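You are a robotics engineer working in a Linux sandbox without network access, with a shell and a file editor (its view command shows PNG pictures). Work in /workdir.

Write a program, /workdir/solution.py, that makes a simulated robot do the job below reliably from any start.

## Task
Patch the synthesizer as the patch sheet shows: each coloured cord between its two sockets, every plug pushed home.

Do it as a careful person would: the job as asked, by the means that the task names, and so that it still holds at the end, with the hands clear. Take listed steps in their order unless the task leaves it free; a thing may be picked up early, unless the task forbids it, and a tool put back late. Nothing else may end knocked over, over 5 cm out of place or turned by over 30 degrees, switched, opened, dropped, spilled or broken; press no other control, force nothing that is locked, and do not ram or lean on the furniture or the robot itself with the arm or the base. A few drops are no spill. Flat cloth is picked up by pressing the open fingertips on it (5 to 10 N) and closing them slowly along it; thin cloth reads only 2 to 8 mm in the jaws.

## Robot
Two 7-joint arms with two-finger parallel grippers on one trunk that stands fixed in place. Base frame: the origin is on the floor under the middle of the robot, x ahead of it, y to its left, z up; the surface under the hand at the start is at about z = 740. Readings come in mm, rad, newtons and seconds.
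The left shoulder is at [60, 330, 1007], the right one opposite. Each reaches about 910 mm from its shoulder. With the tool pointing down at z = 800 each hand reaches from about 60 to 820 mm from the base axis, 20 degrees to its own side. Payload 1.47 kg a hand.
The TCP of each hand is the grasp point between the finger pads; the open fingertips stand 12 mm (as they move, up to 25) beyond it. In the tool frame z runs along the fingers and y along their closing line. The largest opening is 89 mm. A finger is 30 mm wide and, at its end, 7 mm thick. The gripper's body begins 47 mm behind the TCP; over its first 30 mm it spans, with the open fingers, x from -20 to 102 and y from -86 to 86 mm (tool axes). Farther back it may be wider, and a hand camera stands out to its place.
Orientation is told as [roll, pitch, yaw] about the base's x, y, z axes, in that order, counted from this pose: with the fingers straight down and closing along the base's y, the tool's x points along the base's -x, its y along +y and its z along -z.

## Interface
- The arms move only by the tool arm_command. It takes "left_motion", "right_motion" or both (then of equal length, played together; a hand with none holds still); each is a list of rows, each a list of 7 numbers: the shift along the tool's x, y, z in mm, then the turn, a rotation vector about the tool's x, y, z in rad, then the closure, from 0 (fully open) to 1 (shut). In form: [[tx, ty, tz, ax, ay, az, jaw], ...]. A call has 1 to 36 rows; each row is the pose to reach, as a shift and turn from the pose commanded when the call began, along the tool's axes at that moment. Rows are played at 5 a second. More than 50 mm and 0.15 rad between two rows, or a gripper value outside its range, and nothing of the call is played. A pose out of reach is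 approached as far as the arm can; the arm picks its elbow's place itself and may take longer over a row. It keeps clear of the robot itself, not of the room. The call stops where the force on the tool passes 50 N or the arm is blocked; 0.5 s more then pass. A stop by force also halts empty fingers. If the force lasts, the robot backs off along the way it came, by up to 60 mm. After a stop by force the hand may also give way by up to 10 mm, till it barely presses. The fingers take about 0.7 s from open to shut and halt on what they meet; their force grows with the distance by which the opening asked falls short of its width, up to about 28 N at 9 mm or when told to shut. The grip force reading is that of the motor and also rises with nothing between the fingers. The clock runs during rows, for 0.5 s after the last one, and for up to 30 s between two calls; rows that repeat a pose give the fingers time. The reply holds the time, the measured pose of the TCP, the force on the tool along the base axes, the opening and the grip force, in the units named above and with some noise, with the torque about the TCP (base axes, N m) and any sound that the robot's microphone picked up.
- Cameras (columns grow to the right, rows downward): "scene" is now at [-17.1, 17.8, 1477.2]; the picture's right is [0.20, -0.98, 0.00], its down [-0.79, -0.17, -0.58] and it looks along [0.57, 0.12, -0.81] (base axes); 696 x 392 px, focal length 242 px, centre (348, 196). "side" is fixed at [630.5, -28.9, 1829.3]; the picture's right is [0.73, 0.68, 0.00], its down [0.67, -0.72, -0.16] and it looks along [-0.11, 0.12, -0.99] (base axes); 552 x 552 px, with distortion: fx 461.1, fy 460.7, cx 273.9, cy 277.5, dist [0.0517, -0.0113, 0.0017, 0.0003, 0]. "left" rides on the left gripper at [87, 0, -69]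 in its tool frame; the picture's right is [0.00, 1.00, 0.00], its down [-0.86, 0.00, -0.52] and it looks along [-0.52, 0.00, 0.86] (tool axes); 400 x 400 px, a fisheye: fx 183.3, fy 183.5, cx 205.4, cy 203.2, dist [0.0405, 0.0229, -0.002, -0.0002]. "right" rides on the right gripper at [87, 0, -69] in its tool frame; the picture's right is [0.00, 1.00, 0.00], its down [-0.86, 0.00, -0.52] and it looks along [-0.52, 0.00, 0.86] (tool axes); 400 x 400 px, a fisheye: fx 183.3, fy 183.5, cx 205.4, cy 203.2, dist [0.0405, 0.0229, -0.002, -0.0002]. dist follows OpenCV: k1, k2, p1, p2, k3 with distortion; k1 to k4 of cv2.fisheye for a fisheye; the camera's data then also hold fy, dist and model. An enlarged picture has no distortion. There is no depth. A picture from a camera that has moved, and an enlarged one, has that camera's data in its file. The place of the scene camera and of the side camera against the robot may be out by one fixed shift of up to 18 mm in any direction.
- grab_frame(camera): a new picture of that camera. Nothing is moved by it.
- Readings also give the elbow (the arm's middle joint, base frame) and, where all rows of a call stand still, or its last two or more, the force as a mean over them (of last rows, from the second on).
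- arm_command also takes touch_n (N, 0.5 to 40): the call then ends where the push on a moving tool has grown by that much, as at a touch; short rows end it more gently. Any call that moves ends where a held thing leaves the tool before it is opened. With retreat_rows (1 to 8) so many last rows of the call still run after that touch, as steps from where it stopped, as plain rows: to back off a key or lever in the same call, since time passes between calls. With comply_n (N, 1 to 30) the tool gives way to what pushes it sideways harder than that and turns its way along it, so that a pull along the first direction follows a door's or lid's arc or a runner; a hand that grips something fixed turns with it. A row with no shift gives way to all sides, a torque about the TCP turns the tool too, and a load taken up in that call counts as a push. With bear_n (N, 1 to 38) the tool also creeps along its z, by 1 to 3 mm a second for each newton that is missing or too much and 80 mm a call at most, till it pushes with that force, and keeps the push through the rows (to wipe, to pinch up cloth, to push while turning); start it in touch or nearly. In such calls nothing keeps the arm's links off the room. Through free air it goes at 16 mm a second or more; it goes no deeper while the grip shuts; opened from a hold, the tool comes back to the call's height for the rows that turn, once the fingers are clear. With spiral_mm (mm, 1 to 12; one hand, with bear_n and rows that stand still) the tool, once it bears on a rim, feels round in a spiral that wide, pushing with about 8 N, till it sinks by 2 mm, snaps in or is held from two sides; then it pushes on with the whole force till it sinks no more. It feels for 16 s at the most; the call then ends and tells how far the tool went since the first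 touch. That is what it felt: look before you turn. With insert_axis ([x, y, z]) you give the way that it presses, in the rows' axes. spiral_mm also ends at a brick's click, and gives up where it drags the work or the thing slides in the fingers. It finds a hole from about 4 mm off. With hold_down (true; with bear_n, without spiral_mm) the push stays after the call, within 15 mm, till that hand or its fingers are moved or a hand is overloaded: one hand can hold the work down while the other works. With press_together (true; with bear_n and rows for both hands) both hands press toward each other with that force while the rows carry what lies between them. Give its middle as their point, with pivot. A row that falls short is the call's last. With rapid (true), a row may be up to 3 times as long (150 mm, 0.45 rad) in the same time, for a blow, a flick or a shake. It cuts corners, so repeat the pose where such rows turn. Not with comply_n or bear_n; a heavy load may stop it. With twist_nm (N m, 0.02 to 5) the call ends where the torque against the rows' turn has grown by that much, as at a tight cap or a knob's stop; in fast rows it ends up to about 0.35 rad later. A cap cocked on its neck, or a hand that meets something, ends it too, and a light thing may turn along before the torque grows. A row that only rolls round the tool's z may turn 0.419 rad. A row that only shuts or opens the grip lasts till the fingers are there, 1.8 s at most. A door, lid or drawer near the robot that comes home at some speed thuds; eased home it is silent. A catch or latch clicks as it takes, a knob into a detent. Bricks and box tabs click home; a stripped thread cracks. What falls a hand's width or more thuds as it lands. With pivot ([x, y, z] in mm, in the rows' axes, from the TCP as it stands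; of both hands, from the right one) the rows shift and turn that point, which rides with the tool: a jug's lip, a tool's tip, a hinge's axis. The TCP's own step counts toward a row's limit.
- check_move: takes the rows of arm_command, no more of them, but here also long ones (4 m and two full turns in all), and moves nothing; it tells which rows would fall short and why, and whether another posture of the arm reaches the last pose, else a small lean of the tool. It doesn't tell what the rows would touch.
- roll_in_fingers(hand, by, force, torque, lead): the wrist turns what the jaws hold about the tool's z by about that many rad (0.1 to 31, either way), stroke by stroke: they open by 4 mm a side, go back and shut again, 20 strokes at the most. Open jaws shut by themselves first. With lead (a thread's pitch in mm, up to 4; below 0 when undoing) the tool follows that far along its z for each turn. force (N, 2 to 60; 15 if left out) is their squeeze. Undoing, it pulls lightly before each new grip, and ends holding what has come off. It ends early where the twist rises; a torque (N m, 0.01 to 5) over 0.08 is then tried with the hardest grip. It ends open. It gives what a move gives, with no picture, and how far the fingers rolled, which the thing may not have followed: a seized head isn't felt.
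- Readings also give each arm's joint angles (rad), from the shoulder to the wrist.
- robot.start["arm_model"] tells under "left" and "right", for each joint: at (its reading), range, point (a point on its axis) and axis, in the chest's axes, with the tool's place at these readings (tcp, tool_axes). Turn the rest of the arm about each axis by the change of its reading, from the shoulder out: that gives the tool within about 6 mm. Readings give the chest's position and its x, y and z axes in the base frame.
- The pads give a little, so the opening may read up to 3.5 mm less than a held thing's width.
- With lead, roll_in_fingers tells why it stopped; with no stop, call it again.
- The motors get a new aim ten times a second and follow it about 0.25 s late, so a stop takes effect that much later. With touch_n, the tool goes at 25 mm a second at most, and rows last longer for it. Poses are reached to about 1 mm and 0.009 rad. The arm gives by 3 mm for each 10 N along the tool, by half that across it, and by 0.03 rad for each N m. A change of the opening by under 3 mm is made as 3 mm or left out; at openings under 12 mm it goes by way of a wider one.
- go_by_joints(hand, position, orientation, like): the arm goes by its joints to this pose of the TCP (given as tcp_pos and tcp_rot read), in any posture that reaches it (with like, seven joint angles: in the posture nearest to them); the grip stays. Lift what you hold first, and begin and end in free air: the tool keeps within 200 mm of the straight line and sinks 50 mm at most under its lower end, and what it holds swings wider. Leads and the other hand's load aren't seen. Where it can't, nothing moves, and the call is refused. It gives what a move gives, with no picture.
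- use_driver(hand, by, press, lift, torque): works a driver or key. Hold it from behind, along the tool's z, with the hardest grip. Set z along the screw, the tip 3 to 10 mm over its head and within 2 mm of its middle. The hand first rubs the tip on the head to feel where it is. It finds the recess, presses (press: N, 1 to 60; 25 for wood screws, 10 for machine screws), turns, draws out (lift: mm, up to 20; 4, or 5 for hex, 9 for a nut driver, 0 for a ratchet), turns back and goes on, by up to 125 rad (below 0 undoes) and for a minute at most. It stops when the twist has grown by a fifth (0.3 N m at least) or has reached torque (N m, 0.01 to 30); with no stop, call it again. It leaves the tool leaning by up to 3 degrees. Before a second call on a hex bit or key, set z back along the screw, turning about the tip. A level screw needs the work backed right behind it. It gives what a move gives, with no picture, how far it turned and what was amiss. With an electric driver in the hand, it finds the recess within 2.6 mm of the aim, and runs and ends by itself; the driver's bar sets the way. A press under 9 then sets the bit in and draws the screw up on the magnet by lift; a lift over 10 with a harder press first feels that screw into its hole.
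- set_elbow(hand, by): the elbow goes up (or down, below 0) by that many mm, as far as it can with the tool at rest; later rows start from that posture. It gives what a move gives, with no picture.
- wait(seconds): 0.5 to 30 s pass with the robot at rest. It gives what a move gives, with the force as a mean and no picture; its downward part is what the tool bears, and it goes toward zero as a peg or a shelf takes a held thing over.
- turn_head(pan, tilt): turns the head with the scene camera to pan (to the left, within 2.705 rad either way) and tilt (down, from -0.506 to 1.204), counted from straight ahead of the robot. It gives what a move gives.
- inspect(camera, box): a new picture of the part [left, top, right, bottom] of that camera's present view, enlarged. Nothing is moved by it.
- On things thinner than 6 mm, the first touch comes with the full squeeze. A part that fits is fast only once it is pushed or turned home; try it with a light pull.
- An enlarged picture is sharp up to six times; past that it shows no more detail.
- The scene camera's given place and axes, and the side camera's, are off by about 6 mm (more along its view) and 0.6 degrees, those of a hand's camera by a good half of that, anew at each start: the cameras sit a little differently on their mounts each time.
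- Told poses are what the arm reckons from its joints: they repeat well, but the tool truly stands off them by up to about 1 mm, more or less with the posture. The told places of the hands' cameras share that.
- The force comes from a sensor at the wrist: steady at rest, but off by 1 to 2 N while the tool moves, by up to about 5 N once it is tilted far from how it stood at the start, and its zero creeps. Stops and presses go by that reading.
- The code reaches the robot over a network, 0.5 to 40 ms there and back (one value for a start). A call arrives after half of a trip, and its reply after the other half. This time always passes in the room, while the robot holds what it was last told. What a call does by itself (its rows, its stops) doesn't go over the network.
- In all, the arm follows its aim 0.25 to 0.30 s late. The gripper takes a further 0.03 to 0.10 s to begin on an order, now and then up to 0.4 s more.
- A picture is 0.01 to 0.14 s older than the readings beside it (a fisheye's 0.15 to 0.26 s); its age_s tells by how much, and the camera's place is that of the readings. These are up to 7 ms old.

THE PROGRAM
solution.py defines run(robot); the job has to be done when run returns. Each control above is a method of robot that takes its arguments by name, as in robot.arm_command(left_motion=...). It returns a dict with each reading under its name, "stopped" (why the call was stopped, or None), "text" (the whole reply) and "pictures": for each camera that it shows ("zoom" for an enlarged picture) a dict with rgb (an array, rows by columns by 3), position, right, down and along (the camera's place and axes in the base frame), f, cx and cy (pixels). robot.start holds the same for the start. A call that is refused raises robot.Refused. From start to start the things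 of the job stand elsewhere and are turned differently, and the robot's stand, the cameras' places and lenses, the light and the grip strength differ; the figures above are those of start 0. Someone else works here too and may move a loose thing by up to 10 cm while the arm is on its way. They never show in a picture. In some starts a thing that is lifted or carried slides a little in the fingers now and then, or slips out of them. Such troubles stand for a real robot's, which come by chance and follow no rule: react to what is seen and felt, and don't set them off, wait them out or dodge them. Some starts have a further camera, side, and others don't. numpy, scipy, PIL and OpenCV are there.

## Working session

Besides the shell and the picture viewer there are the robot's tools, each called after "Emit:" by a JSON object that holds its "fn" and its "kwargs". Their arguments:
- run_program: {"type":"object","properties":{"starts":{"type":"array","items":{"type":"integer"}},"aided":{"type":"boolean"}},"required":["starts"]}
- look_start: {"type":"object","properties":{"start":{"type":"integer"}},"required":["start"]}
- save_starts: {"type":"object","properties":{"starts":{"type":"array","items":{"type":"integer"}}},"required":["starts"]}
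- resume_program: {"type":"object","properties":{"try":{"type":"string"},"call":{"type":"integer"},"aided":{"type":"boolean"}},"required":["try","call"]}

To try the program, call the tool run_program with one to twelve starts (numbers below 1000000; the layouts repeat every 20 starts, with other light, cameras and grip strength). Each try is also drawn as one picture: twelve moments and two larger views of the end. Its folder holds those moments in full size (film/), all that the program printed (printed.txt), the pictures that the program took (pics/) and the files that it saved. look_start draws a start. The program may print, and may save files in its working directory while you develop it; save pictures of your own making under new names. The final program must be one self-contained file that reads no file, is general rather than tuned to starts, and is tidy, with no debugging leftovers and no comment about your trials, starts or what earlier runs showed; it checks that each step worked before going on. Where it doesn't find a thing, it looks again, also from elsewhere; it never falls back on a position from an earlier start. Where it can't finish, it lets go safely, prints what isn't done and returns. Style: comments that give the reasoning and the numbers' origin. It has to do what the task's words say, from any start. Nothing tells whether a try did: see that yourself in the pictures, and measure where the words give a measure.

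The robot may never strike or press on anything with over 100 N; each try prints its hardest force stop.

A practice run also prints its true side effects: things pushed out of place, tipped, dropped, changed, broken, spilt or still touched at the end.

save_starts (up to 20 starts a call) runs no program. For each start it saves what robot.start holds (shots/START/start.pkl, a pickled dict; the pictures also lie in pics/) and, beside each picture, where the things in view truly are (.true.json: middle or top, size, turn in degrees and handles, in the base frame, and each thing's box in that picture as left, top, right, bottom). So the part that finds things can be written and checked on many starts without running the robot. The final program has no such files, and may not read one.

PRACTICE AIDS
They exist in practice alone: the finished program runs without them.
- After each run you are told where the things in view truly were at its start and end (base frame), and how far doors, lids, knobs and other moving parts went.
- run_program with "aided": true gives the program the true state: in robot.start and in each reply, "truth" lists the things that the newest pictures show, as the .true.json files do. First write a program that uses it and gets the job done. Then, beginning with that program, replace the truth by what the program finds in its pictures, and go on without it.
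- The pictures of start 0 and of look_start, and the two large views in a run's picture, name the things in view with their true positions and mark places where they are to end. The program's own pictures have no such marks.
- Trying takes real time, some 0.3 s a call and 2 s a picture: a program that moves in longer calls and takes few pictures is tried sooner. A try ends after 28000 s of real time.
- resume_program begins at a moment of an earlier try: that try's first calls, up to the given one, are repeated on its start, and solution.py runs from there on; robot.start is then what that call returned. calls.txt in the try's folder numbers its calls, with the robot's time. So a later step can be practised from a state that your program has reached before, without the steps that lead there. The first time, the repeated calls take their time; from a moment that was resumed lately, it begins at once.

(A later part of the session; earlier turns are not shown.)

Emit:
{"fn": "run_program", "kwargs": {"starts": [0,1,2,3,4,5,6,7,8,9,10,11], "aided": true}}

```text
start 0: the program ran to its end; ended at 5 s after 8 calls; force stops 0; side effects: none; picture: runs/009_start0/film.png
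truly, at the start (base frame, mm): white patch cord middle [671.0, -214.0, 743.0]; white patch plug middle [569.0, -189.0, 747.0], turned -93.0 degrees; white patch plug middle [567.0, -229.0, 747.0], turned -93.0 degrees; red patch cord middle [502.0, 272.0, 743.0]; red patch plug middle [398.0, 284.0, 747.0], turned -85.0 degrees; red patch plug middle [402.0, 245.0, 747.0], turned -86.0 degrees; yellow patch cord middle [500.0, -306.0, 743.0]; yellow patch plug middle [407.0, -260.0, 747.0], turned -105.0 degrees; yellow patch plug middle [396.0, -298.0, 747.0], turned -105.0 degrees; blue patch cord middle [511.0, 201.0, 743.0]; blue patch plug middle [407.0, 195.0, 747.0], turned -76.0 degrees; blue patch plug middle [416.0, 157.0, 747.0], turned -76.0 degrees; green patch cord middle [484.0, 529.0, 743.0]; green patch plug middle [391.0, 482.0, 747.0], turned -52.0 degrees; green patch plug middle [416.0, 451.0, 747.0], turned -52.0 degrees; orange patch cord middle [729.0, -279.0, 743.0]
truly, at the end (base frame, mm): white patch cord middle [671.0, -214.0, 743.0]; white patch plug middle [569.0, -189.0, 747.0], turned -93.0 degrees; white patch plug middle [567.0, -229.0, 747.0], turned -93.0 degrees; red patch cord middle [502.0, 272.0, 743.0]; red patch plug middle [398.0, 284.0, 747.0], turned -85.0 degrees; red patch plug middle [402.0, 245.0, 747.0], turned -86.0 degrees; yellow patch cord middle [500.0, -306.0, 743.0]; yellow patch plug middle [407.0, -260.0, 747.0], turned -105.0 degrees; yellow patch plug middle [396.0, -298.0, 747.0], turned -105.0 degrees; blue patch cord middle [511.0, 201.0, 743.0]; blue patch plug middle [407.0, 195.0, 747.0], turned -76.0 degrees; blue patch plug middle [416.0, 157.0, 747.0], turned -76.0 degrees; green patch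 cord middle [484.0, 529.0, 743.0]; green patch plug middle [391.0, 482.0, 747.0], turned -52.0 degrees; green patch plug middle [416.0, 451.0, 747.0], turned -52.0 degrees; orange patch cord middle [729.0, -279.0, 743.0]
go left 3.5 [380.2, 429.4, 1080.5] [0.002, 0.0, 0.0] F [0.1, -0.2, 0.0] M [0.04, 0.0, 0.0] w 88.8 0.0 q [1.25, -1.103, -0.824, 2.094, -0.757, 1.876, -2.62] None {}
go right 5.4 [379.7, -430.3, 1080.0] [0.004, -0.002, 0.002] F [0.6, 0.2, 0.5] M [-0.02, 0.1, 0.0] w 88.8 0.0 q [1.044, -0.932, -0.812, 2.122, -0.628, 1.726, -2.775] None {}

start 1: the program ran to its end; ended at 5 s after 8 calls; force stops 0; side effects: none; picture: runs/009_start1/film.png
truly, at the start (base frame, mm): white patch cord middle [508.0, -161.0, 743.0]; white patch plug middle [424.0, -96.0, 747.0], turned -101.0 degrees; white patch plug middle [417.0, -135.0, 747.0], turned -101.0 degrees; red patch cord middle [533.0, 329.0, 743.0]; red patch plug middle [432.0, 301.0, 747.0], turned -63.0 degrees; red patch plug middle [450.0, 265.0, 747.0], turned -63.0 degrees; yellow patch cord middle [684.0, -439.0, 743.0]; yellow patch plug middle [581.0, -424.0, 747.0], turned -87.0 degrees; yellow patch plug middle [582.0, -464.0, 747.0], turned -88.0 degrees; blue patch cord middle [512.0, 139.0, 743.0]; blue patch plug middle [409.0, 159.0, 747.0], turned -90.0 degrees; blue patch plug middle [409.0, 119.0, 747.0], turned -90.0 degrees; green patch cord middle [697.0, 505.0, 743.0]; green patch plug middle [598.0, 470.0, 747.0], turned -59.0 degrees; green patch plug middle [619.0, 436.0, 747.0], turned -59.0 degrees; orange patch cord middle [530.0, -364.0, 743.0]
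truly, at the end (base frame, mm): white patch cord middle [508.0, -161.0, 743.0]; white patch plug middle [424.0, -96.0, 747.0], turned -101.0 degrees; white patch plug middle [417.0, -135.0, 747.0], turned -101.0 degrees; red patch cord middle [533.0, 329.0, 743.0]; red patch plug middle [432.0, 301.0, 747.0], turned -63.0 degrees; red patch plug middle [450.0, 265.0, 747.0], turned -63.0 degrees; yellow patch cord middle [684.0, -439.0, 743.0]; yellow patch plug middle [581.0, -424.0, 747.0], turned -87.0 degrees; yellow patch plug middle [582.0, -464.0, 747.0], turned -88.0 degrees; blue patch cord middle [512.0, 139.0, 743.0]; blue patch plug middle [409.0, 159.0, 747.0], turned -90.0 degrees; blue patch plug middle [409.0, 119.0, 747.0], turned -90.0 degrees; green patch cord middle [697.0, 505.0, 743.0]; green patch plug middle [598.0, 470.0, 747.0], turned -59.0 degrees; green patch plug middle [619.0, 436.0, 747.0], turned -59.0 degrees; orange patch cord middle [530.0, -364.0, 743.0]
go left 2.9 [380.1, 430.1, 1079.9] [0.0, -0.002, -0.004] F [-0.3, 0.2, 0.4] M [-0.03, -0.03, 0.0] w 88.8 0.1 q [1.045, -0.93, -0.812, 2.124, -0.63, 1.726, -2.775] None {}
go right 4.5 [379.5, -430.9, 1080.4] [0.007, -0.007, -0.002] F [0.0, -0.3, 0.0] M [0.03, 0.01, -0.01] w 88.8 0.0 q [1.246, -1.114, -0.822, 2.098, -0.759, 1.873, -2.621] None {}

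start 2: the program ran to its end; ended at 5 s after 8 calls; force stops 0; side effects: none; picture: runs/009_start2/film.png
truly, at the start (base frame, mm): white patch cord middle [661.0, -129.0, 743.0]; white patch plug middle [557.0, -138.0, 747.0], turned -74.0 degrees; white patch plug middle [568.0, -176.0, 747.0], turned -74.0 degrees; red patch cord middle [568.0, 324.0, 743.0]; red patch plug middle [464.0, 312.0, 747.0], turned -72.0 degrees; red patch plug middle [476.0, 274.0, 747.0], turned -72.0 degrees; yellow patch cord middle [633.0, -399.0, 743.0]; yellow patch plug middle [561.0, -324.0, 747.0], turned -125.0 degrees; yellow patch plug middle [538.0, -356.0, 747.0], turned -125.0 degrees; blue patch cord middle [793.0, 263.0, 743.0]; blue patch plug middle [703.0, 274.0, 747.0], turned -89.0 degrees; blue patch plug middle [704.0, 234.0, 747.0], turned -89.0 degrees; green patch cord middle [734.0, 516.0, 743.0]; green patch plug middle [633.0, 543.0, 747.0], turned -94.0 degrees; green patch plug middle [630.0, 504.0, 747.0], turned -94.0 degrees; orange patch cord middle [682.0, -257.0, 743.0]
truly, at the end (base frame, mm): white patch cord middle [661.0, -129.0, 743.0]; white patch plug middle [557.0, -138.0, 747.0], turned -74.0 degrees; white patch plug middle [568.0, -176.0, 747.0], turned -74.0 degrees; red patch cord middle [568.0, 324.0, 743.0]; red patch plug middle [464.0, 312.0, 747.0], turned -72.0 degrees; red patch plug middle [476.0, 274.0, 747.0], turned -72.0 degrees; yellow patch cord middle [633.0, -399.0, 743.0]; yellow patch plug middle [561.0, -324.0, 747.0], turned -125.0 degrees; yellow patch plug middle [538.0, -356.0, 747.0], turned -125.0 degrees; blue patch cord middle [793.0, 263.0, 743.0]; blue patch plug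 middle [703.0, 274.0, 747.0], turned -89.0 degrees; blue patch plug middle [704.0, 234.0, 747.0], turned -89.0 degrees; green patch cord middle [734.0, 516.0, 743.0]; green patch plug middle [633.0, 543.0, 747.0], turned -94.0 degrees; green patch plug middle [630.0, 504.0, 747.0], turned -94.0 degrees; orange patch cord middle [682.0, -257.0, 743.0]
go left 3.3 [379.9, 429.2, 1080.0] [-0.002, -0.004, -0.002] F [0.1, -0.2, -0.3] M [0.03, 0.01, 0.0] w 88.8 0.0 q [1.042, -0.93, -0.81, 2.124, -0.628, 1.723, -2.773] None {}
go right 5.2 [380.1, -430.6, 1080.5] [0.004, -0.003, 0.002] F [0.0, 0.2, 0.1] M [-0.02, 0.0, -0.01] w 88.8 0.1 q [1.246, -1.108, -0.824, 2.096, -0.759, 1.874, -2.625] None {}

start 3: the program ran to its end; ended at 5 s after 8 calls; force stops 0; side effects: none; picture: runs/009_start3/film.png
truly, at the start (base frame, mm): white patch cord middle [671.0, -218.0, 743.0]; white patch plug middle [572.0, -184.0, 747.0], turned -98.0 degrees; white patch plug middle [566.0, -224.0, 747.0], turned -98.0 degrees; red patch cord middle [820.0, 281.0, 743.0]; red patch plug middle [723.0, 321.0, 747.0], turned -101.0 degrees; red patch plug middle [715.0, 282.0, 747.0], turned -101.0 degrees; yellow patch cord middle [647.0, -320.0, 743.0]; yellow patch plug middle [542.0, -328.0, 747.0], turned -60.0 degrees; yellow patch plug middle [562.0, -362.0, 747.0], turned -60.0 degrees; blue patch cord middle [677.0, 246.0, 743.0]; blue patch plug middle [576.0, 274.0, 747.0], turned -94.0 degrees; blue patch plug middle [573.0, 234.0, 747.0], turned -94.0 degrees; green patch cord middle [607.0, 413.0, 743.0]; green patch plug middle [503.0, 421.0, 747.0], turned -83.0 degrees; green patch plug middle [508.0, 381.0, 747.0], turned -83.0 degrees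; orange patch cord middle [775.0, -292.0, 743.0]
truly, at the end (base frame, mm): white patch cord middle [671.0, -218.0, 743.0]; white patch plug middle [572.0, -184.0, 747.0], turned -98.0 degrees; white patch plug middle [566.0, -224.0, 747.0], turned -98.0 degrees; red patch cord middle [820.0, 281.0, 743.0]; red patch plug middle [723.0, 321.0, 747.0], turned -101.0 degrees; red patch plug middle [715.0, 282.0, 747.0], turned -101.0 degrees; yellow patch cord middle [647.0, -320.0, 743.0]; yellow patch plug middle [542.0, -328.0, 747.0], turned -60.0 degrees; yellow patch plug middle [562.0, -362.0, 747.0], turned -60.0 degrees; blue patch cord middle [677.0, 246.0, 743.0]; blue patch plug middle [576.0, 274.0, 747.0], turned -94.0 degrees; blue patch plug middle [573.0, 234.0, 747.0], turned -94.0 degrees; green patch cord middle [607.0, 413.0, 743.0]; green patch plug middle [503.0, 421.0, 747.0], turned -83.0 degrees; green patch plug middle [508.0, 381.0, 747.0], turned -83.0 degrees; orange patch cord middle [775.0, -292.0, 743.0]
go left 2.7 [379.7, 430.3, 1080.0] [-0.004, 0.002, 0.002] F [0.1, -0.1, 0.0] M [0.02, 0.01, 0.01] w 88.8 0.1 q [1.248, -1.105, -0.826, 2.094, -0.756, 1.876, -2.621] None {}
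go right 4.8 [379.7, -430.1, 1079.9] [0.002, 0.0, 0.003] F [-0.2, 0.4, 0.2] M [-0.04, -0.02, 0.0] w 88.8 0.1 q [1.044, -0.929, -0.812, 2.122, -0.628, 1.726, -2.777] None {}

start 4: the program ran to its end; ended at 6 s after 8 calls; force stops 0; side effects: none; picture: runs/009_start4/film.png
truly, at the start (base frame, mm): white patch cord middle [636.0, -229.0, 743.0]; white patch plug middle [539.0, -190.0, 747.0], turned -100.0 degrees; white patch plug middle [531.0, -230.0, 747.0], turned -101.0 degrees; red patch cord middle [610.0, 316.0, 743.0]; red patch plug middle [506.0, 325.0, 747.0], turned -84.0 degrees; red patch plug middle [511.0, 284.0, 747.0], turned -83.0 degrees; yellow patch cord middle [637.0, -467.0, 743.0]; yellow patch plug middle [563.0, -394.0, 747.0], turned -124.0 degrees; yellow patch plug middle [541.0, -427.0, 747.0], turned -124.0 degrees; blue patch cord middle [487.0, 123.0, 743.0]; blue patch plug middle [402.0, 125.0, 747.0], turned -106.0 degrees; blue patch plug middle [391.0, 87.0, 747.0], turned -106.0 degrees; green patch cord middle [502.0, 393.0, 743.0]; green patch plug middle [399.0, 412.0, 747.0], turned -89.0 degrees; green patch plug middle [400.0, 372.0, 747.0], turned -89.0 degrees; orange patch cord middle [711.0, -338.0, 743.0]
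truly, at the end (base frame, mm): white patch cord middle [636.0, -229.0, 743.0]; white patch plug middle [539.0, -190.0, 747.0], turned -100.0 degrees; white patch plug middle [531.0, -230.0, 747.0], turned -101.0 degrees; red patch cord middle [610.0, 316.0, 743.0]; red patch plug middle [506.0, 325.0, 747.0], turned -84.0 degrees; red patch plug middle [511.0, 284.0, 747.0], turned -83.0 degrees; yellow patch cord middle [637.0, -467.0, 743.0]; yellow patch plug middle [563.0, -394.0, 747.0], turned -124.0 degrees; yellow patch plug middle [541.0, -427.0, 747.0], turned -124.0 degrees; blue patch cord middle [487.0, 123.0, 743.0]; blue patch plug middle [402.0, 125.0, 747.0], turned -106.0 degrees; blue patch plug middle [391.0, 87.0, 747.0], turned -106.0 degrees; green patch cord middle [502.0, 393.0, 743.0]; green patch plug middle [399.0, 412.0, 747.0], turned -89.0 degrees; green patch plug middle [400.0, 372.0, 747.0], turned -89.0 degrees; orange patch cord middle [711.0, -338.0, 743.0]
go left 3.0 [379.9, 430.5, 1079.7] [0.0, -0.002, 0.002] F [0.3, 0.1, -0.1] M [-0.02, 0.04, 0.0] w 88.8 0.0 q [1.04, -0.93, -0.812, 2.124, -0.628, 1.724, -2.773] None {}
go right 5.3 [380.1, -429.0, 1080.1] [-0.002, 0.0, -0.002] F [0.1, 0.0, -0.3] M [-0.01, 0.0, 0.01] w 88.8 0.1 q [1.093, -0.965, -0.819, 2.117, -0.658, 1.756, -2.735] None {}

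start 5: the program ran to its end; ended at 5 s after 8 calls; force stops 0; side effects: none; picture: runs/009_start5/film.png
truly, at the start (base frame, mm): white patch cord middle [607.0, -214.0, 743.0]; white patch plug middle [523.0, -152.0, 747.0], turned -115.0 degrees; white patch plug middle [506.0, -189.0, 747.0], turned -115.0 degrees; red patch cord middle [649.0, 378.0, 744.0]; red patch plug middle [549.0, 342.0, 747.0], turned -60.0 degrees; red patch plug middle [573.0, 308.0, 747.0], turned -61.0 degrees; yellow patch cord middle [620.0, -329.0, 743.0]; yellow patch plug middle [520.0, -299.0, 747.0], turned -96.0 degrees; yellow patch plug middle [516.0, -338.0, 747.0], turned -96.0 degrees; blue patch cord middle [632.0, 212.0, 743.0]; blue patch plug middle [527.0, 215.0, 747.0], turned -80.0 degrees; blue patch plug middle [534.0, 175.0, 747.0], turned -80.0 degrees; green patch cord middle [654.0, 414.0, 744.0]; green patch plug middle [554.0, 442.0, 747.0], turned -93.0 degrees; green patch plug middle [550.0, 406.0, 747.0], turned -96.0 degrees; orange patch cord middle [779.0, -281.0, 743.0]
truly, at the end (base frame, mm): white patch cord middle [607.0, -214.0, 743.0]; white patch plug middle [523.0, -152.0, 747.0], turned -115.0 degrees; white patch plug middle [506.0, -189.0, 747.0], turned -115.0 degrees; red patch cord middle [649.0, 378.0, 744.0]; red patch plug middle [549.0, 342.0, 747.0], turned -60.0 degrees; red patch plug middle [573.0, 308.0, 747.0], turned -61.0 degrees; yellow patch cord middle [620.0, -329.0, 743.0]; yellow patch plug middle [520.0, -299.0, 747.0], turned -96.0 degrees; yellow patch plug middle [516.0, -338.0, 747.0], turned -96.0 degrees; blue patch cord middle [632.0, 212.0, 743.0]; blue patch plug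 middle [527.0, 215.0, 747.0], turned -80.0 degrees; blue patch plug middle [534.0, 175.0, 747.0], turned -80.0 degrees; green patch cord middle [654.0, 414.0, 744.0]; green patch plug middle [554.0, 442.0, 747.0], turned -93.0 degrees; green patch plug middle [550.0, 406.0, 747.0], turned -96.0 degrees; orange patch cord middle [779.0, -281.0, 743.0]
go left 2.8 [379.7, 430.4, 1079.7] [-0.004, 0.0, -0.003] F [-0.4, -0.6, -0.3] M [0.1, -0.05, 0.0] w 88.8 0.0 q [1.045, -0.93, -0.813, 2.121, -0.628, 1.728, -2.777] None {}
go right 4.6 [379.8, -430.3, 1080.2] [0.002, 0.0, -0.002] F [0.2, 0.3, 0.3] M [-0.05, 0.03, 0.0] w 88.8 0.1 q [1.248, -1.107, -0.824, 2.094, -0.757, 1.876, -2.621] None {}

start 6: the program ran to its end; ended at 10 s after 8 calls; force stops 0; side effects: none; picture: runs/009_start6/film.png
truly, at the start (base frame, mm): white patch cord middle [662.0, -374.0, 743.0]; white patch plug middle [565.0, -336.0, 747.0], turned -100.0 degrees; white patch plug middle [558.0, -375.0, 747.0], turned -100.0 degrees; red patch cord middle [554.0, 204.0, 744.0]; red patch plug middle [458.0, 157.0, 747.0], turned -56.0 degrees; red patch plug middle [484.0, 130.0, 747.0], turned -55.0 degrees; yellow patch cord middle [636.0, -615.0, 743.0]; yellow patch plug middle [561.0, -542.0, 747.0], turned -124.0 degrees; yellow patch plug middle [539.0, -575.0, 747.0], turned -124.0 degrees; blue patch cord middle [675.0, 43.0, 743.0]; blue patch plug middle [586.0, 97.0, 747.0], turned -110.0 degrees; blue patch plug middle [572.0, 60.0, 747.0], turned -110.0 degrees; green patch cord middle [546.0, 242.0, 745.0]; green patch plug middle [479.0, 320.0, 747.0], turned -124.0 degrees; green patch plug middle [438.0, 268.0, 747.0], turned -112.0 degrees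; orange patch cord middle [734.0, -393.0, 745.0]
truly, at the end (base frame, mm): white patch cord middle [662.0, -374.0, 743.0]; white patch plug middle [565.0, -336.0, 747.0], turned -100.0 degrees; white patch plug middle [558.0, -375.0, 747.0], turned -100.0 degrees; red patch cord middle [554.0, 204.0, 744.0]; red patch plug middle [458.0, 157.0, 747.0], turned -56.0 degrees; red patch plug middle [484.0, 130.0, 747.0], turned -55.0 degrees; yellow patch cord middle [636.0, -615.0, 743.0]; yellow patch plug middle [561.0, -542.0, 747.0], turned -124.0 degrees; yellow patch plug middle [539.0, -575.0, 747.0], turned -124.0 degrees; blue patch cord middle [675.0, 43.0, 743.0]; blue patch plug middle [586.0, 97.0, 747.0], turned -110.0 degrees; blue patch plug middle [572.0, 60.0, 747.0], turned -110.0 degrees; green patch cord middle [546.0, 242.0, 745.0]; green patch plug middle [479.0, 320.0, 747.0], turned -124.0 degrees; green patch plug middle [438.0, 268.0, 747.0], turned -112.0 degrees; orange patch cord middle [734.0, -393.0, 745.0]
go left 8.1 [379.9, 430.2, 1080.0] [0.0, 0.0, 0.003] F [0.3, 0.2, 0.1] M [-0.02, 0.04, 0.0] w 88.8 0.1 q [-0.724, -0.517, 0.314, 2.171, 0.154, 1.466, 2.681] None {}
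go right 10.2 [380.1, -430.0, 1079.9] [0.0, -0.002, 0.002] F [-0.1, 0.3, 0.2] M [-0.05, -0.02, -0.01] w 88.8 0.2 q [-0.974, -0.572, 0.49, 2.168, 0.26, 1.492, 2.567] None {}

start 7: the program ran to its end; ended at 5 s after 8 calls; force stops 0; side effects: none; picture: runs/009_start7/film.png
truly, at the start (base frame, mm): white patch cord middle [631.0, -187.0, 743.0]; white patch plug middle [542.0, -132.0, 747.0], turned -111.0 degrees; white patch plug middle [528.0, -169.0, 747.0], turned -111.0 degrees; red patch cord middle [603.0, 357.0, 743.0]; red patch plug middle [502.0, 383.0, 747.0], turned -93.0 degrees; red patch plug middle [500.0, 343.0, 747.0], turned -93.0 degrees; yellow patch cord middle [676.0, -339.0, 743.0]; yellow patch plug middle [576.0, -312.0, 747.0], turned -95.0 degrees; yellow patch plug middle [572.0, -351.0, 747.0], turned -95.0 degrees; blue patch cord middle [765.0, 272.0, 743.0]; blue patch plug middle [662.0, 293.0, 747.0], turned -91.0 degrees; blue patch plug middle [662.0, 253.0, 747.0], turned -91.0 degrees; green patch cord middle [806.0, 493.0, 743.0]; green patch plug middle [703.0, 512.0, 747.0], turned -89.0 degrees; green patch plug middle [704.0, 472.0, 747.0], turned -89.0 degrees; orange patch cord middle [727.0, -258.0, 743.0]
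truly, at the end (base frame, mm): white patch cord middle [631.0, -187.0, 743.0]; white patch plug middle [542.0, -132.0, 747.0], turned -111.0 degrees; white patch plug middle [528.0, -169.0, 747.0], turned -111.0 degrees; red patch cord middle [603.0, 357.0, 743.0]; red patch plug middle [502.0, 383.0, 747.0], turned -93.0 degrees; red patch plug middle [500.0, 343.0, 747.0], turned -93.0 degrees; yellow patch cord middle [676.0, -339.0, 743.0]; yellow patch plug middle [576.0, -312.0, 747.0], turned -95.0 degrees; yellow patch plug middle [572.0, -351.0, 747.0], turned -95.0 degrees; blue patch cord middle [765.0, 272.0, 743.0]; blue patch plug middle [662.0, 293.0, 747.0], turned -91.0 degrees; blue patch plug middle [662.0, 253.0, 747.0], turned -91.0 degrees; green patch cord middle [806.0, 493.0, 743.0]; green patch plug middle [703.0, 512.0, 747.0], turned -89.0 degrees; green patch plug middle [704.0, 472.0, 747.0], turned -89.0 degrees; orange patch cord middle [727.0, -258.0, 743.0]
go left 2.7 [379.8, 430.2, 1079.7] [0.0, -0.004, 0.0] F [-0.3, 0.2, 0.3] M [-0.04, -0.05, -0.01] w 88.7 0.0 q [1.04, -0.929, -0.81, 2.126, -0.628, 1.723, -2.775] None {}
go right 4.5 [380.0, -430.4, 1079.8] [0.003, -0.004, 0.001] F [-0.1, 0.2, 0.1] M [-0.03, -0.01, -0.01] w 88.7 0.0 q [1.042, -0.93, -0.812, 2.124, -0.628, 1.724, -2.775] None {}

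start 8: the program ran to its end; ended at 6 s after 8 calls; force stops 0; side effects: none; picture: runs/009_start8/film.png
truly, at the start (base frame, mm): white patch cord middle [617.0, -249.0, 743.0]; white patch plug middle [523.0, -293.0, 747.0], turned -53.0 degrees; white patch plug middle [546.0, -325.0, 747.0], turned -54.0 degrees; red patch cord middle [804.0, 197.0, 743.0]; red patch plug middle [703.0, 224.0, 747.0], turned -93.0 degrees; red patch plug middle [701.0, 184.0, 747.0], turned -94.0 degrees; yellow patch cord middle [810.0, -484.0, 743.0]; yellow patch plug middle [716.0, -438.0, 747.0], turned -105.0 degrees; yellow patch plug middle [706.0, -476.0, 747.0], turned -105.0 degrees; blue patch cord middle [681.0, 92.0, 743.0]; blue patch plug middle [602.0, 161.0, 747.0], turned -120.0 degrees; blue patch plug middle [582.0, 127.0, 747.0], turned -120.0 degrees; green patch cord middle [616.0, 400.0, 743.0]; green patch plug middle [512.0, 411.0, 747.0], turned -84.0 degrees; green patch plug middle [516.0, 371.0, 747.0], turned -84.0 degrees; orange patch cord middle [692.0, -417.0, 743.0]
truly, at the end (base frame, mm): white patch cord middle [617.0, -249.0, 743.0]; white patch plug middle [523.0, -293.0, 747.0], turned -53.0 degrees; white patch plug middle [546.0, -325.0, 747.0], turned -54.0 degrees; red patch cord middle [804.0, 197.0, 743.0]; red patch plug middle [703.0, 224.0, 747.0], turned -93.0 degrees; red patch plug middle [701.0, 184.0, 747.0], turned -94.0 degrees; yellow patch cord middle [810.0, -484.0, 743.0]; yellow patch plug middle [716.0, -438.0, 747.0], turned -105.0 degrees; yellow patch plug middle [706.0, -476.0, 747.0], turned -105.0 degrees; blue patch cord middle [681.0, 92.0, 743.0]; blue patch plug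 middle [602.0, 161.0, 747.0], turned -120.0 degrees; blue patch plug middle [582.0, 127.0, 747.0], turned -120.0 degrees; green patch cord middle [616.0, 400.0, 743.0]; green patch plug middle [512.0, 411.0, 747.0], turned -84.0 degrees; green patch plug middle [516.0, 371.0, 747.0], turned -84.0 degrees; orange patch cord middle [692.0, -417.0, 743.0]
go left 3.7 [381.0, 429.3, 1080.8] [0.0, -0.002, -0.002] F [-0.2, 0.0, -0.1] M [0.0, -0.02, 0.0] w 88.7 0.0 q [1.045, -0.925, -0.812, 2.119, -0.627, 1.724, -2.775] None {}
go right 6.0 [380.4, -428.8, 1080.5] [0.004, 0.0, -0.003] F [-0.4, -0.3, 0.0] M [0.03, -0.06, 0.0] w 88.7 0.1 q [1.045, -0.925, -0.812, 2.121, -0.625, 1.724, -2.768] None {}

start 9: the program ran to its end; ended at 5 s after 8 calls; force stops 0; side effects: none; picture: runs/009_start9/film.png
truly, at the start (base frame, mm): white patch cord middle [751.0, -315.0, 743.0]; white patch plug middle [656.0, -271.0, 747.0], turned -104.0 degrees; white patch plug middle [647.0, -310.0, 747.0], turned -104.0 degrees; red patch cord middle [662.0, 195.0, 743.0]; red patch plug middle [562.0, 227.0, 747.0], turned -96.0 degrees; red patch plug middle [557.0, 187.0, 747.0], turned -96.0 degrees; yellow patch cord middle [809.0, -527.0, 743.0]; yellow patch plug middle [710.0, -493.0, 747.0], turned -99.0 degrees; yellow patch plug middle [704.0, -532.0, 747.0], turned -99.0 degrees; blue patch cord middle [798.0, 130.0, 743.0]; blue patch plug middle [695.0, 148.0, 747.0], turned -89.0 degrees; blue patch plug middle [695.0, 108.0, 747.0], turned -89.0 degrees; green patch cord middle [689.0, 350.0, 743.0]; green patch plug middle [612.0, 420.0, 747.0], turned -121.0 degrees; green patch plug middle [591.0, 385.0, 747.0], turned -121.0 degrees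; orange patch cord middle [642.0, -349.0, 743.0]
truly, at the end (base frame, mm): white patch cord middle [751.0, -315.0, 743.0]; white patch plug middle [656.0, -271.0, 747.0], turned -104.0 degrees; white patch plug middle [647.0, -310.0, 747.0], turned -104.0 degrees; red patch cord middle [662.0, 195.0, 743.0]; red patch plug middle [562.0, 227.0, 747.0], turned -96.0 degrees; red patch plug middle [557.0, 187.0, 747.0], turned -96.0 degrees; yellow patch cord middle [809.0, -527.0, 743.0]; yellow patch plug middle [710.0, -493.0, 747.0], turned -99.0 degrees; yellow patch plug middle [704.0, -532.0, 747.0], turned -99.0 degrees; blue patch cord middle [798.0, 130.0, 743.0]; blue patch plug middle [695.0, 148.0, 747.0], turned -89.0 degrees; blue patch plug middle [695.0, 108.0, 747.0], turned -89.0 degrees; green patch cord middle [689.0, 350.0, 743.0]; green patch plug middle [612.0, 420.0, 747.0], turned -121.0 degrees; green patch plug middle [591.0, 385.0, 747.0], turned -121.0 degrees; orange patch cord middle [642.0, -349.0, 743.0]
go left 3.2 [380.5, 430.4, 1080.4] [0.0, -0.002, 0.0] F [0.0, 0.1, -0.3] M [-0.01, -0.01, 0.0] w 88.8 0.1 q [-0.726, -0.517, 0.316, 2.171, 0.155, 1.466, 2.676] None {}
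go right 4.8 [380.1, -430.4, 1079.7] [0.002, 0.0, 0.004] F [-0.1, 0.0, 0.0] M [0.01, -0.01, 0.0] w 88.8 0.0 q [1.248, -1.107, -0.826, 2.096, -0.757, 1.874, -2.625] None {}

start 10: the program ran to its end; ended at 6 s after 8 calls; force stops 0; side effects: none; picture: runs/009_start10/film.png
truly, at the start (base frame, mm): white patch cord middle [655.0, -267.0, 743.0]; white patch plug middle [554.0, -242.0, 747.0], turned -93.0 degrees; white patch plug middle [552.0, -281.0, 747.0], turned -93.0 degrees; red patch cord middle [533.0, 203.0, 743.0]; red patch plug middle [429.0, 189.0, 747.0], turned -71.0 degrees; red patch plug middle [442.0, 151.0, 747.0], turned -71.0 degrees; yellow patch cord middle [687.0, -369.0, 743.0]; yellow patch plug middle [588.0, -402.0, 747.0], turned -61.0 degrees; yellow patch plug middle [607.0, -436.0, 747.0], turned -61.0 degrees; blue patch cord middle [731.0, 171.0, 743.0]; blue patch plug middle [628.0, 192.0, 747.0], turned -90.0 degrees; blue patch plug middle [628.0, 152.0, 747.0], turned -91.0 degrees; green patch cord middle [758.0, 476.0, 743.0]; green patch plug middle [658.0, 445.0, 747.0], turned -61.0 degrees; green patch plug middle [677.0, 410.0, 747.0], turned -61.0 degrees; orange patch cord middle [538.0, -377.0, 743.0]
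truly, at the end (base frame, mm): white patch cord middle [655.0, -267.0, 743.0]; white patch plug middle [554.0, -242.0, 747.0], turned -93.0 degrees; white patch plug middle [552.0, -281.0, 747.0], turned -93.0 degrees; red patch cord middle [533.0, 203.0, 743.0]; red patch plug middle [429.0, 189.0, 747.0], turned -71.0 degrees; red patch plug middle [442.0, 151.0, 747.0], turned -71.0 degrees; yellow patch cord middle [687.0, -369.0, 743.0]; yellow patch plug middle [588.0, -402.0, 747.0], turned -61.0 degrees; yellow patch plug middle [607.0, -436.0, 747.0], turned -61.0 degrees; blue patch cord middle [731.0, 171.0, 743.0]; blue patch plug middle [628.0, 192.0, 747.0], turned -90.0 degrees; blue patch plug middle [628.0, 152.0, 747.0], turned -91.0 degrees; green patch cord middle [758.0, 476.0, 743.0]; green patch plug middle [658.0, 445.0, 747.0], turned -61.0 degrees; green patch plug middle [677.0, 410.0, 747.0], turned -61.0 degrees; orange patch cord middle [538.0, -377.0, 743.0]
go left 2.9 [379.7, 430.3, 1080.1] [-0.003, -0.003, -0.003] F [-0.3, 0.0, 0.1] M [-0.02, -0.03, 0.01] w 88.8 0.0 q [1.042, -0.93, -0.812, 2.122, -0.628, 1.724, -2.779] None {}
go right 5.4 [380.9, -429.1, 1079.8] [-0.001, 0.002, 0.004] F [-0.1, -0.3, 0.0] M [0.04, 0.0, 0.0] w 88.8 0.0 q [1.251, -1.101, -0.827, 2.094, -0.757, 1.874, -2.623] None {}

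start 11: the program ran to its end; ended at 5 s after 8 calls; force stops 0; side effects: none; picture: runs/009_start11/film.png
truly, at the start (base frame, mm): white patch cord middle [739.0, -193.0, 743.0]; white patch plug middle [635.0, -191.0, 747.0], turned -80.0 degrees; white patch plug middle [641.0, -230.0, 747.0], turned -80.0 degrees; red patch cord middle [852.0, 341.0, 743.0]; red patch plug middle [748.0, 332.0, 747.0], turned -73.0 degrees; red patch plug middle [759.0, 294.0, 747.0], turned -73.0 degrees; yellow patch cord middle [606.0, -407.0, 743.0]; yellow patch plug middle [517.0, -352.0, 747.0], turned -111.0 degrees; yellow patch plug middle [503.0, -390.0, 747.0], turned -111.0 degrees; blue patch cord middle [690.0, 244.0, 743.0]; blue patch plug middle [594.0, 286.0, 747.0], turned -103.0 degrees; blue patch plug middle [585.0, 247.0, 747.0], turned -103.0 degrees; green patch cord middle [599.0, 416.0, 743.0]; green patch plug middle [503.0, 375.0, 747.0], turned -56.0 degrees; green patch plug middle [525.0, 343.0, 747.0], turned -56.0 degrees; orange patch cord middle [712.0, -328.0, 743.0]
truly, at the end (base frame, mm): white patch cord middle [739.0, -193.0, 743.0]; white patch plug middle [635.0, -191.0, 747.0], turned -80.0 degrees; white patch plug middle [641.0, -230.0, 747.0], turned -80.0 degrees; red patch cord middle [852.0, 341.0, 743.0]; red patch plug middle [748.0, 332.0, 747.0], turned -73.0 degrees; red patch plug middle [759.0, 294.0, 747.0], turned -73.0 degrees; yellow patch cord middle [606.0, -407.0, 743.0]; yellow patch plug middle [517.0, -352.0, 747.0], turned -111.0 degrees; yellow patch plug middle [503.0, -390.0, 747.0], turned -111.0 degrees; blue patch cord middle [690.0, 244.0, 743.0]; blue patch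 plug middle [594.0, 286.0, 747.0], turned -103.0 degrees; blue patch plug middle [585.0, 247.0, 747.0], turned -103.0 degrees; green patch cord middle [599.0, 416.0, 743.0]; green patch plug middle [503.0, 375.0, 747.0], turned -56.0 degrees; green patch plug middle [525.0, 343.0, 747.0], turned -56.0 degrees; orange patch cord middle [712.0, -328.0, 743.0]
go left 3.5 [379.9, 430.0, 1080.5] [0.004, 0.0, 0.001] F [0.0, -0.4, 0.4] M [0.07, -0.01, -0.01] w 88.7 0.1 q [1.044, -0.925, -0.81, 2.121, -0.628, 1.728, -2.772] None {}
go right 5.3 [379.8, -430.2, 1079.6] [0.0, 0.002, 0.0] F [0.0, 0.0, -0.1] M [0.01, 0.0, 0.0] w 88.7 0.0 q [1.045, -0.927, -0.813, 2.121, -0.628, 1.728, -2.773] None {}
```

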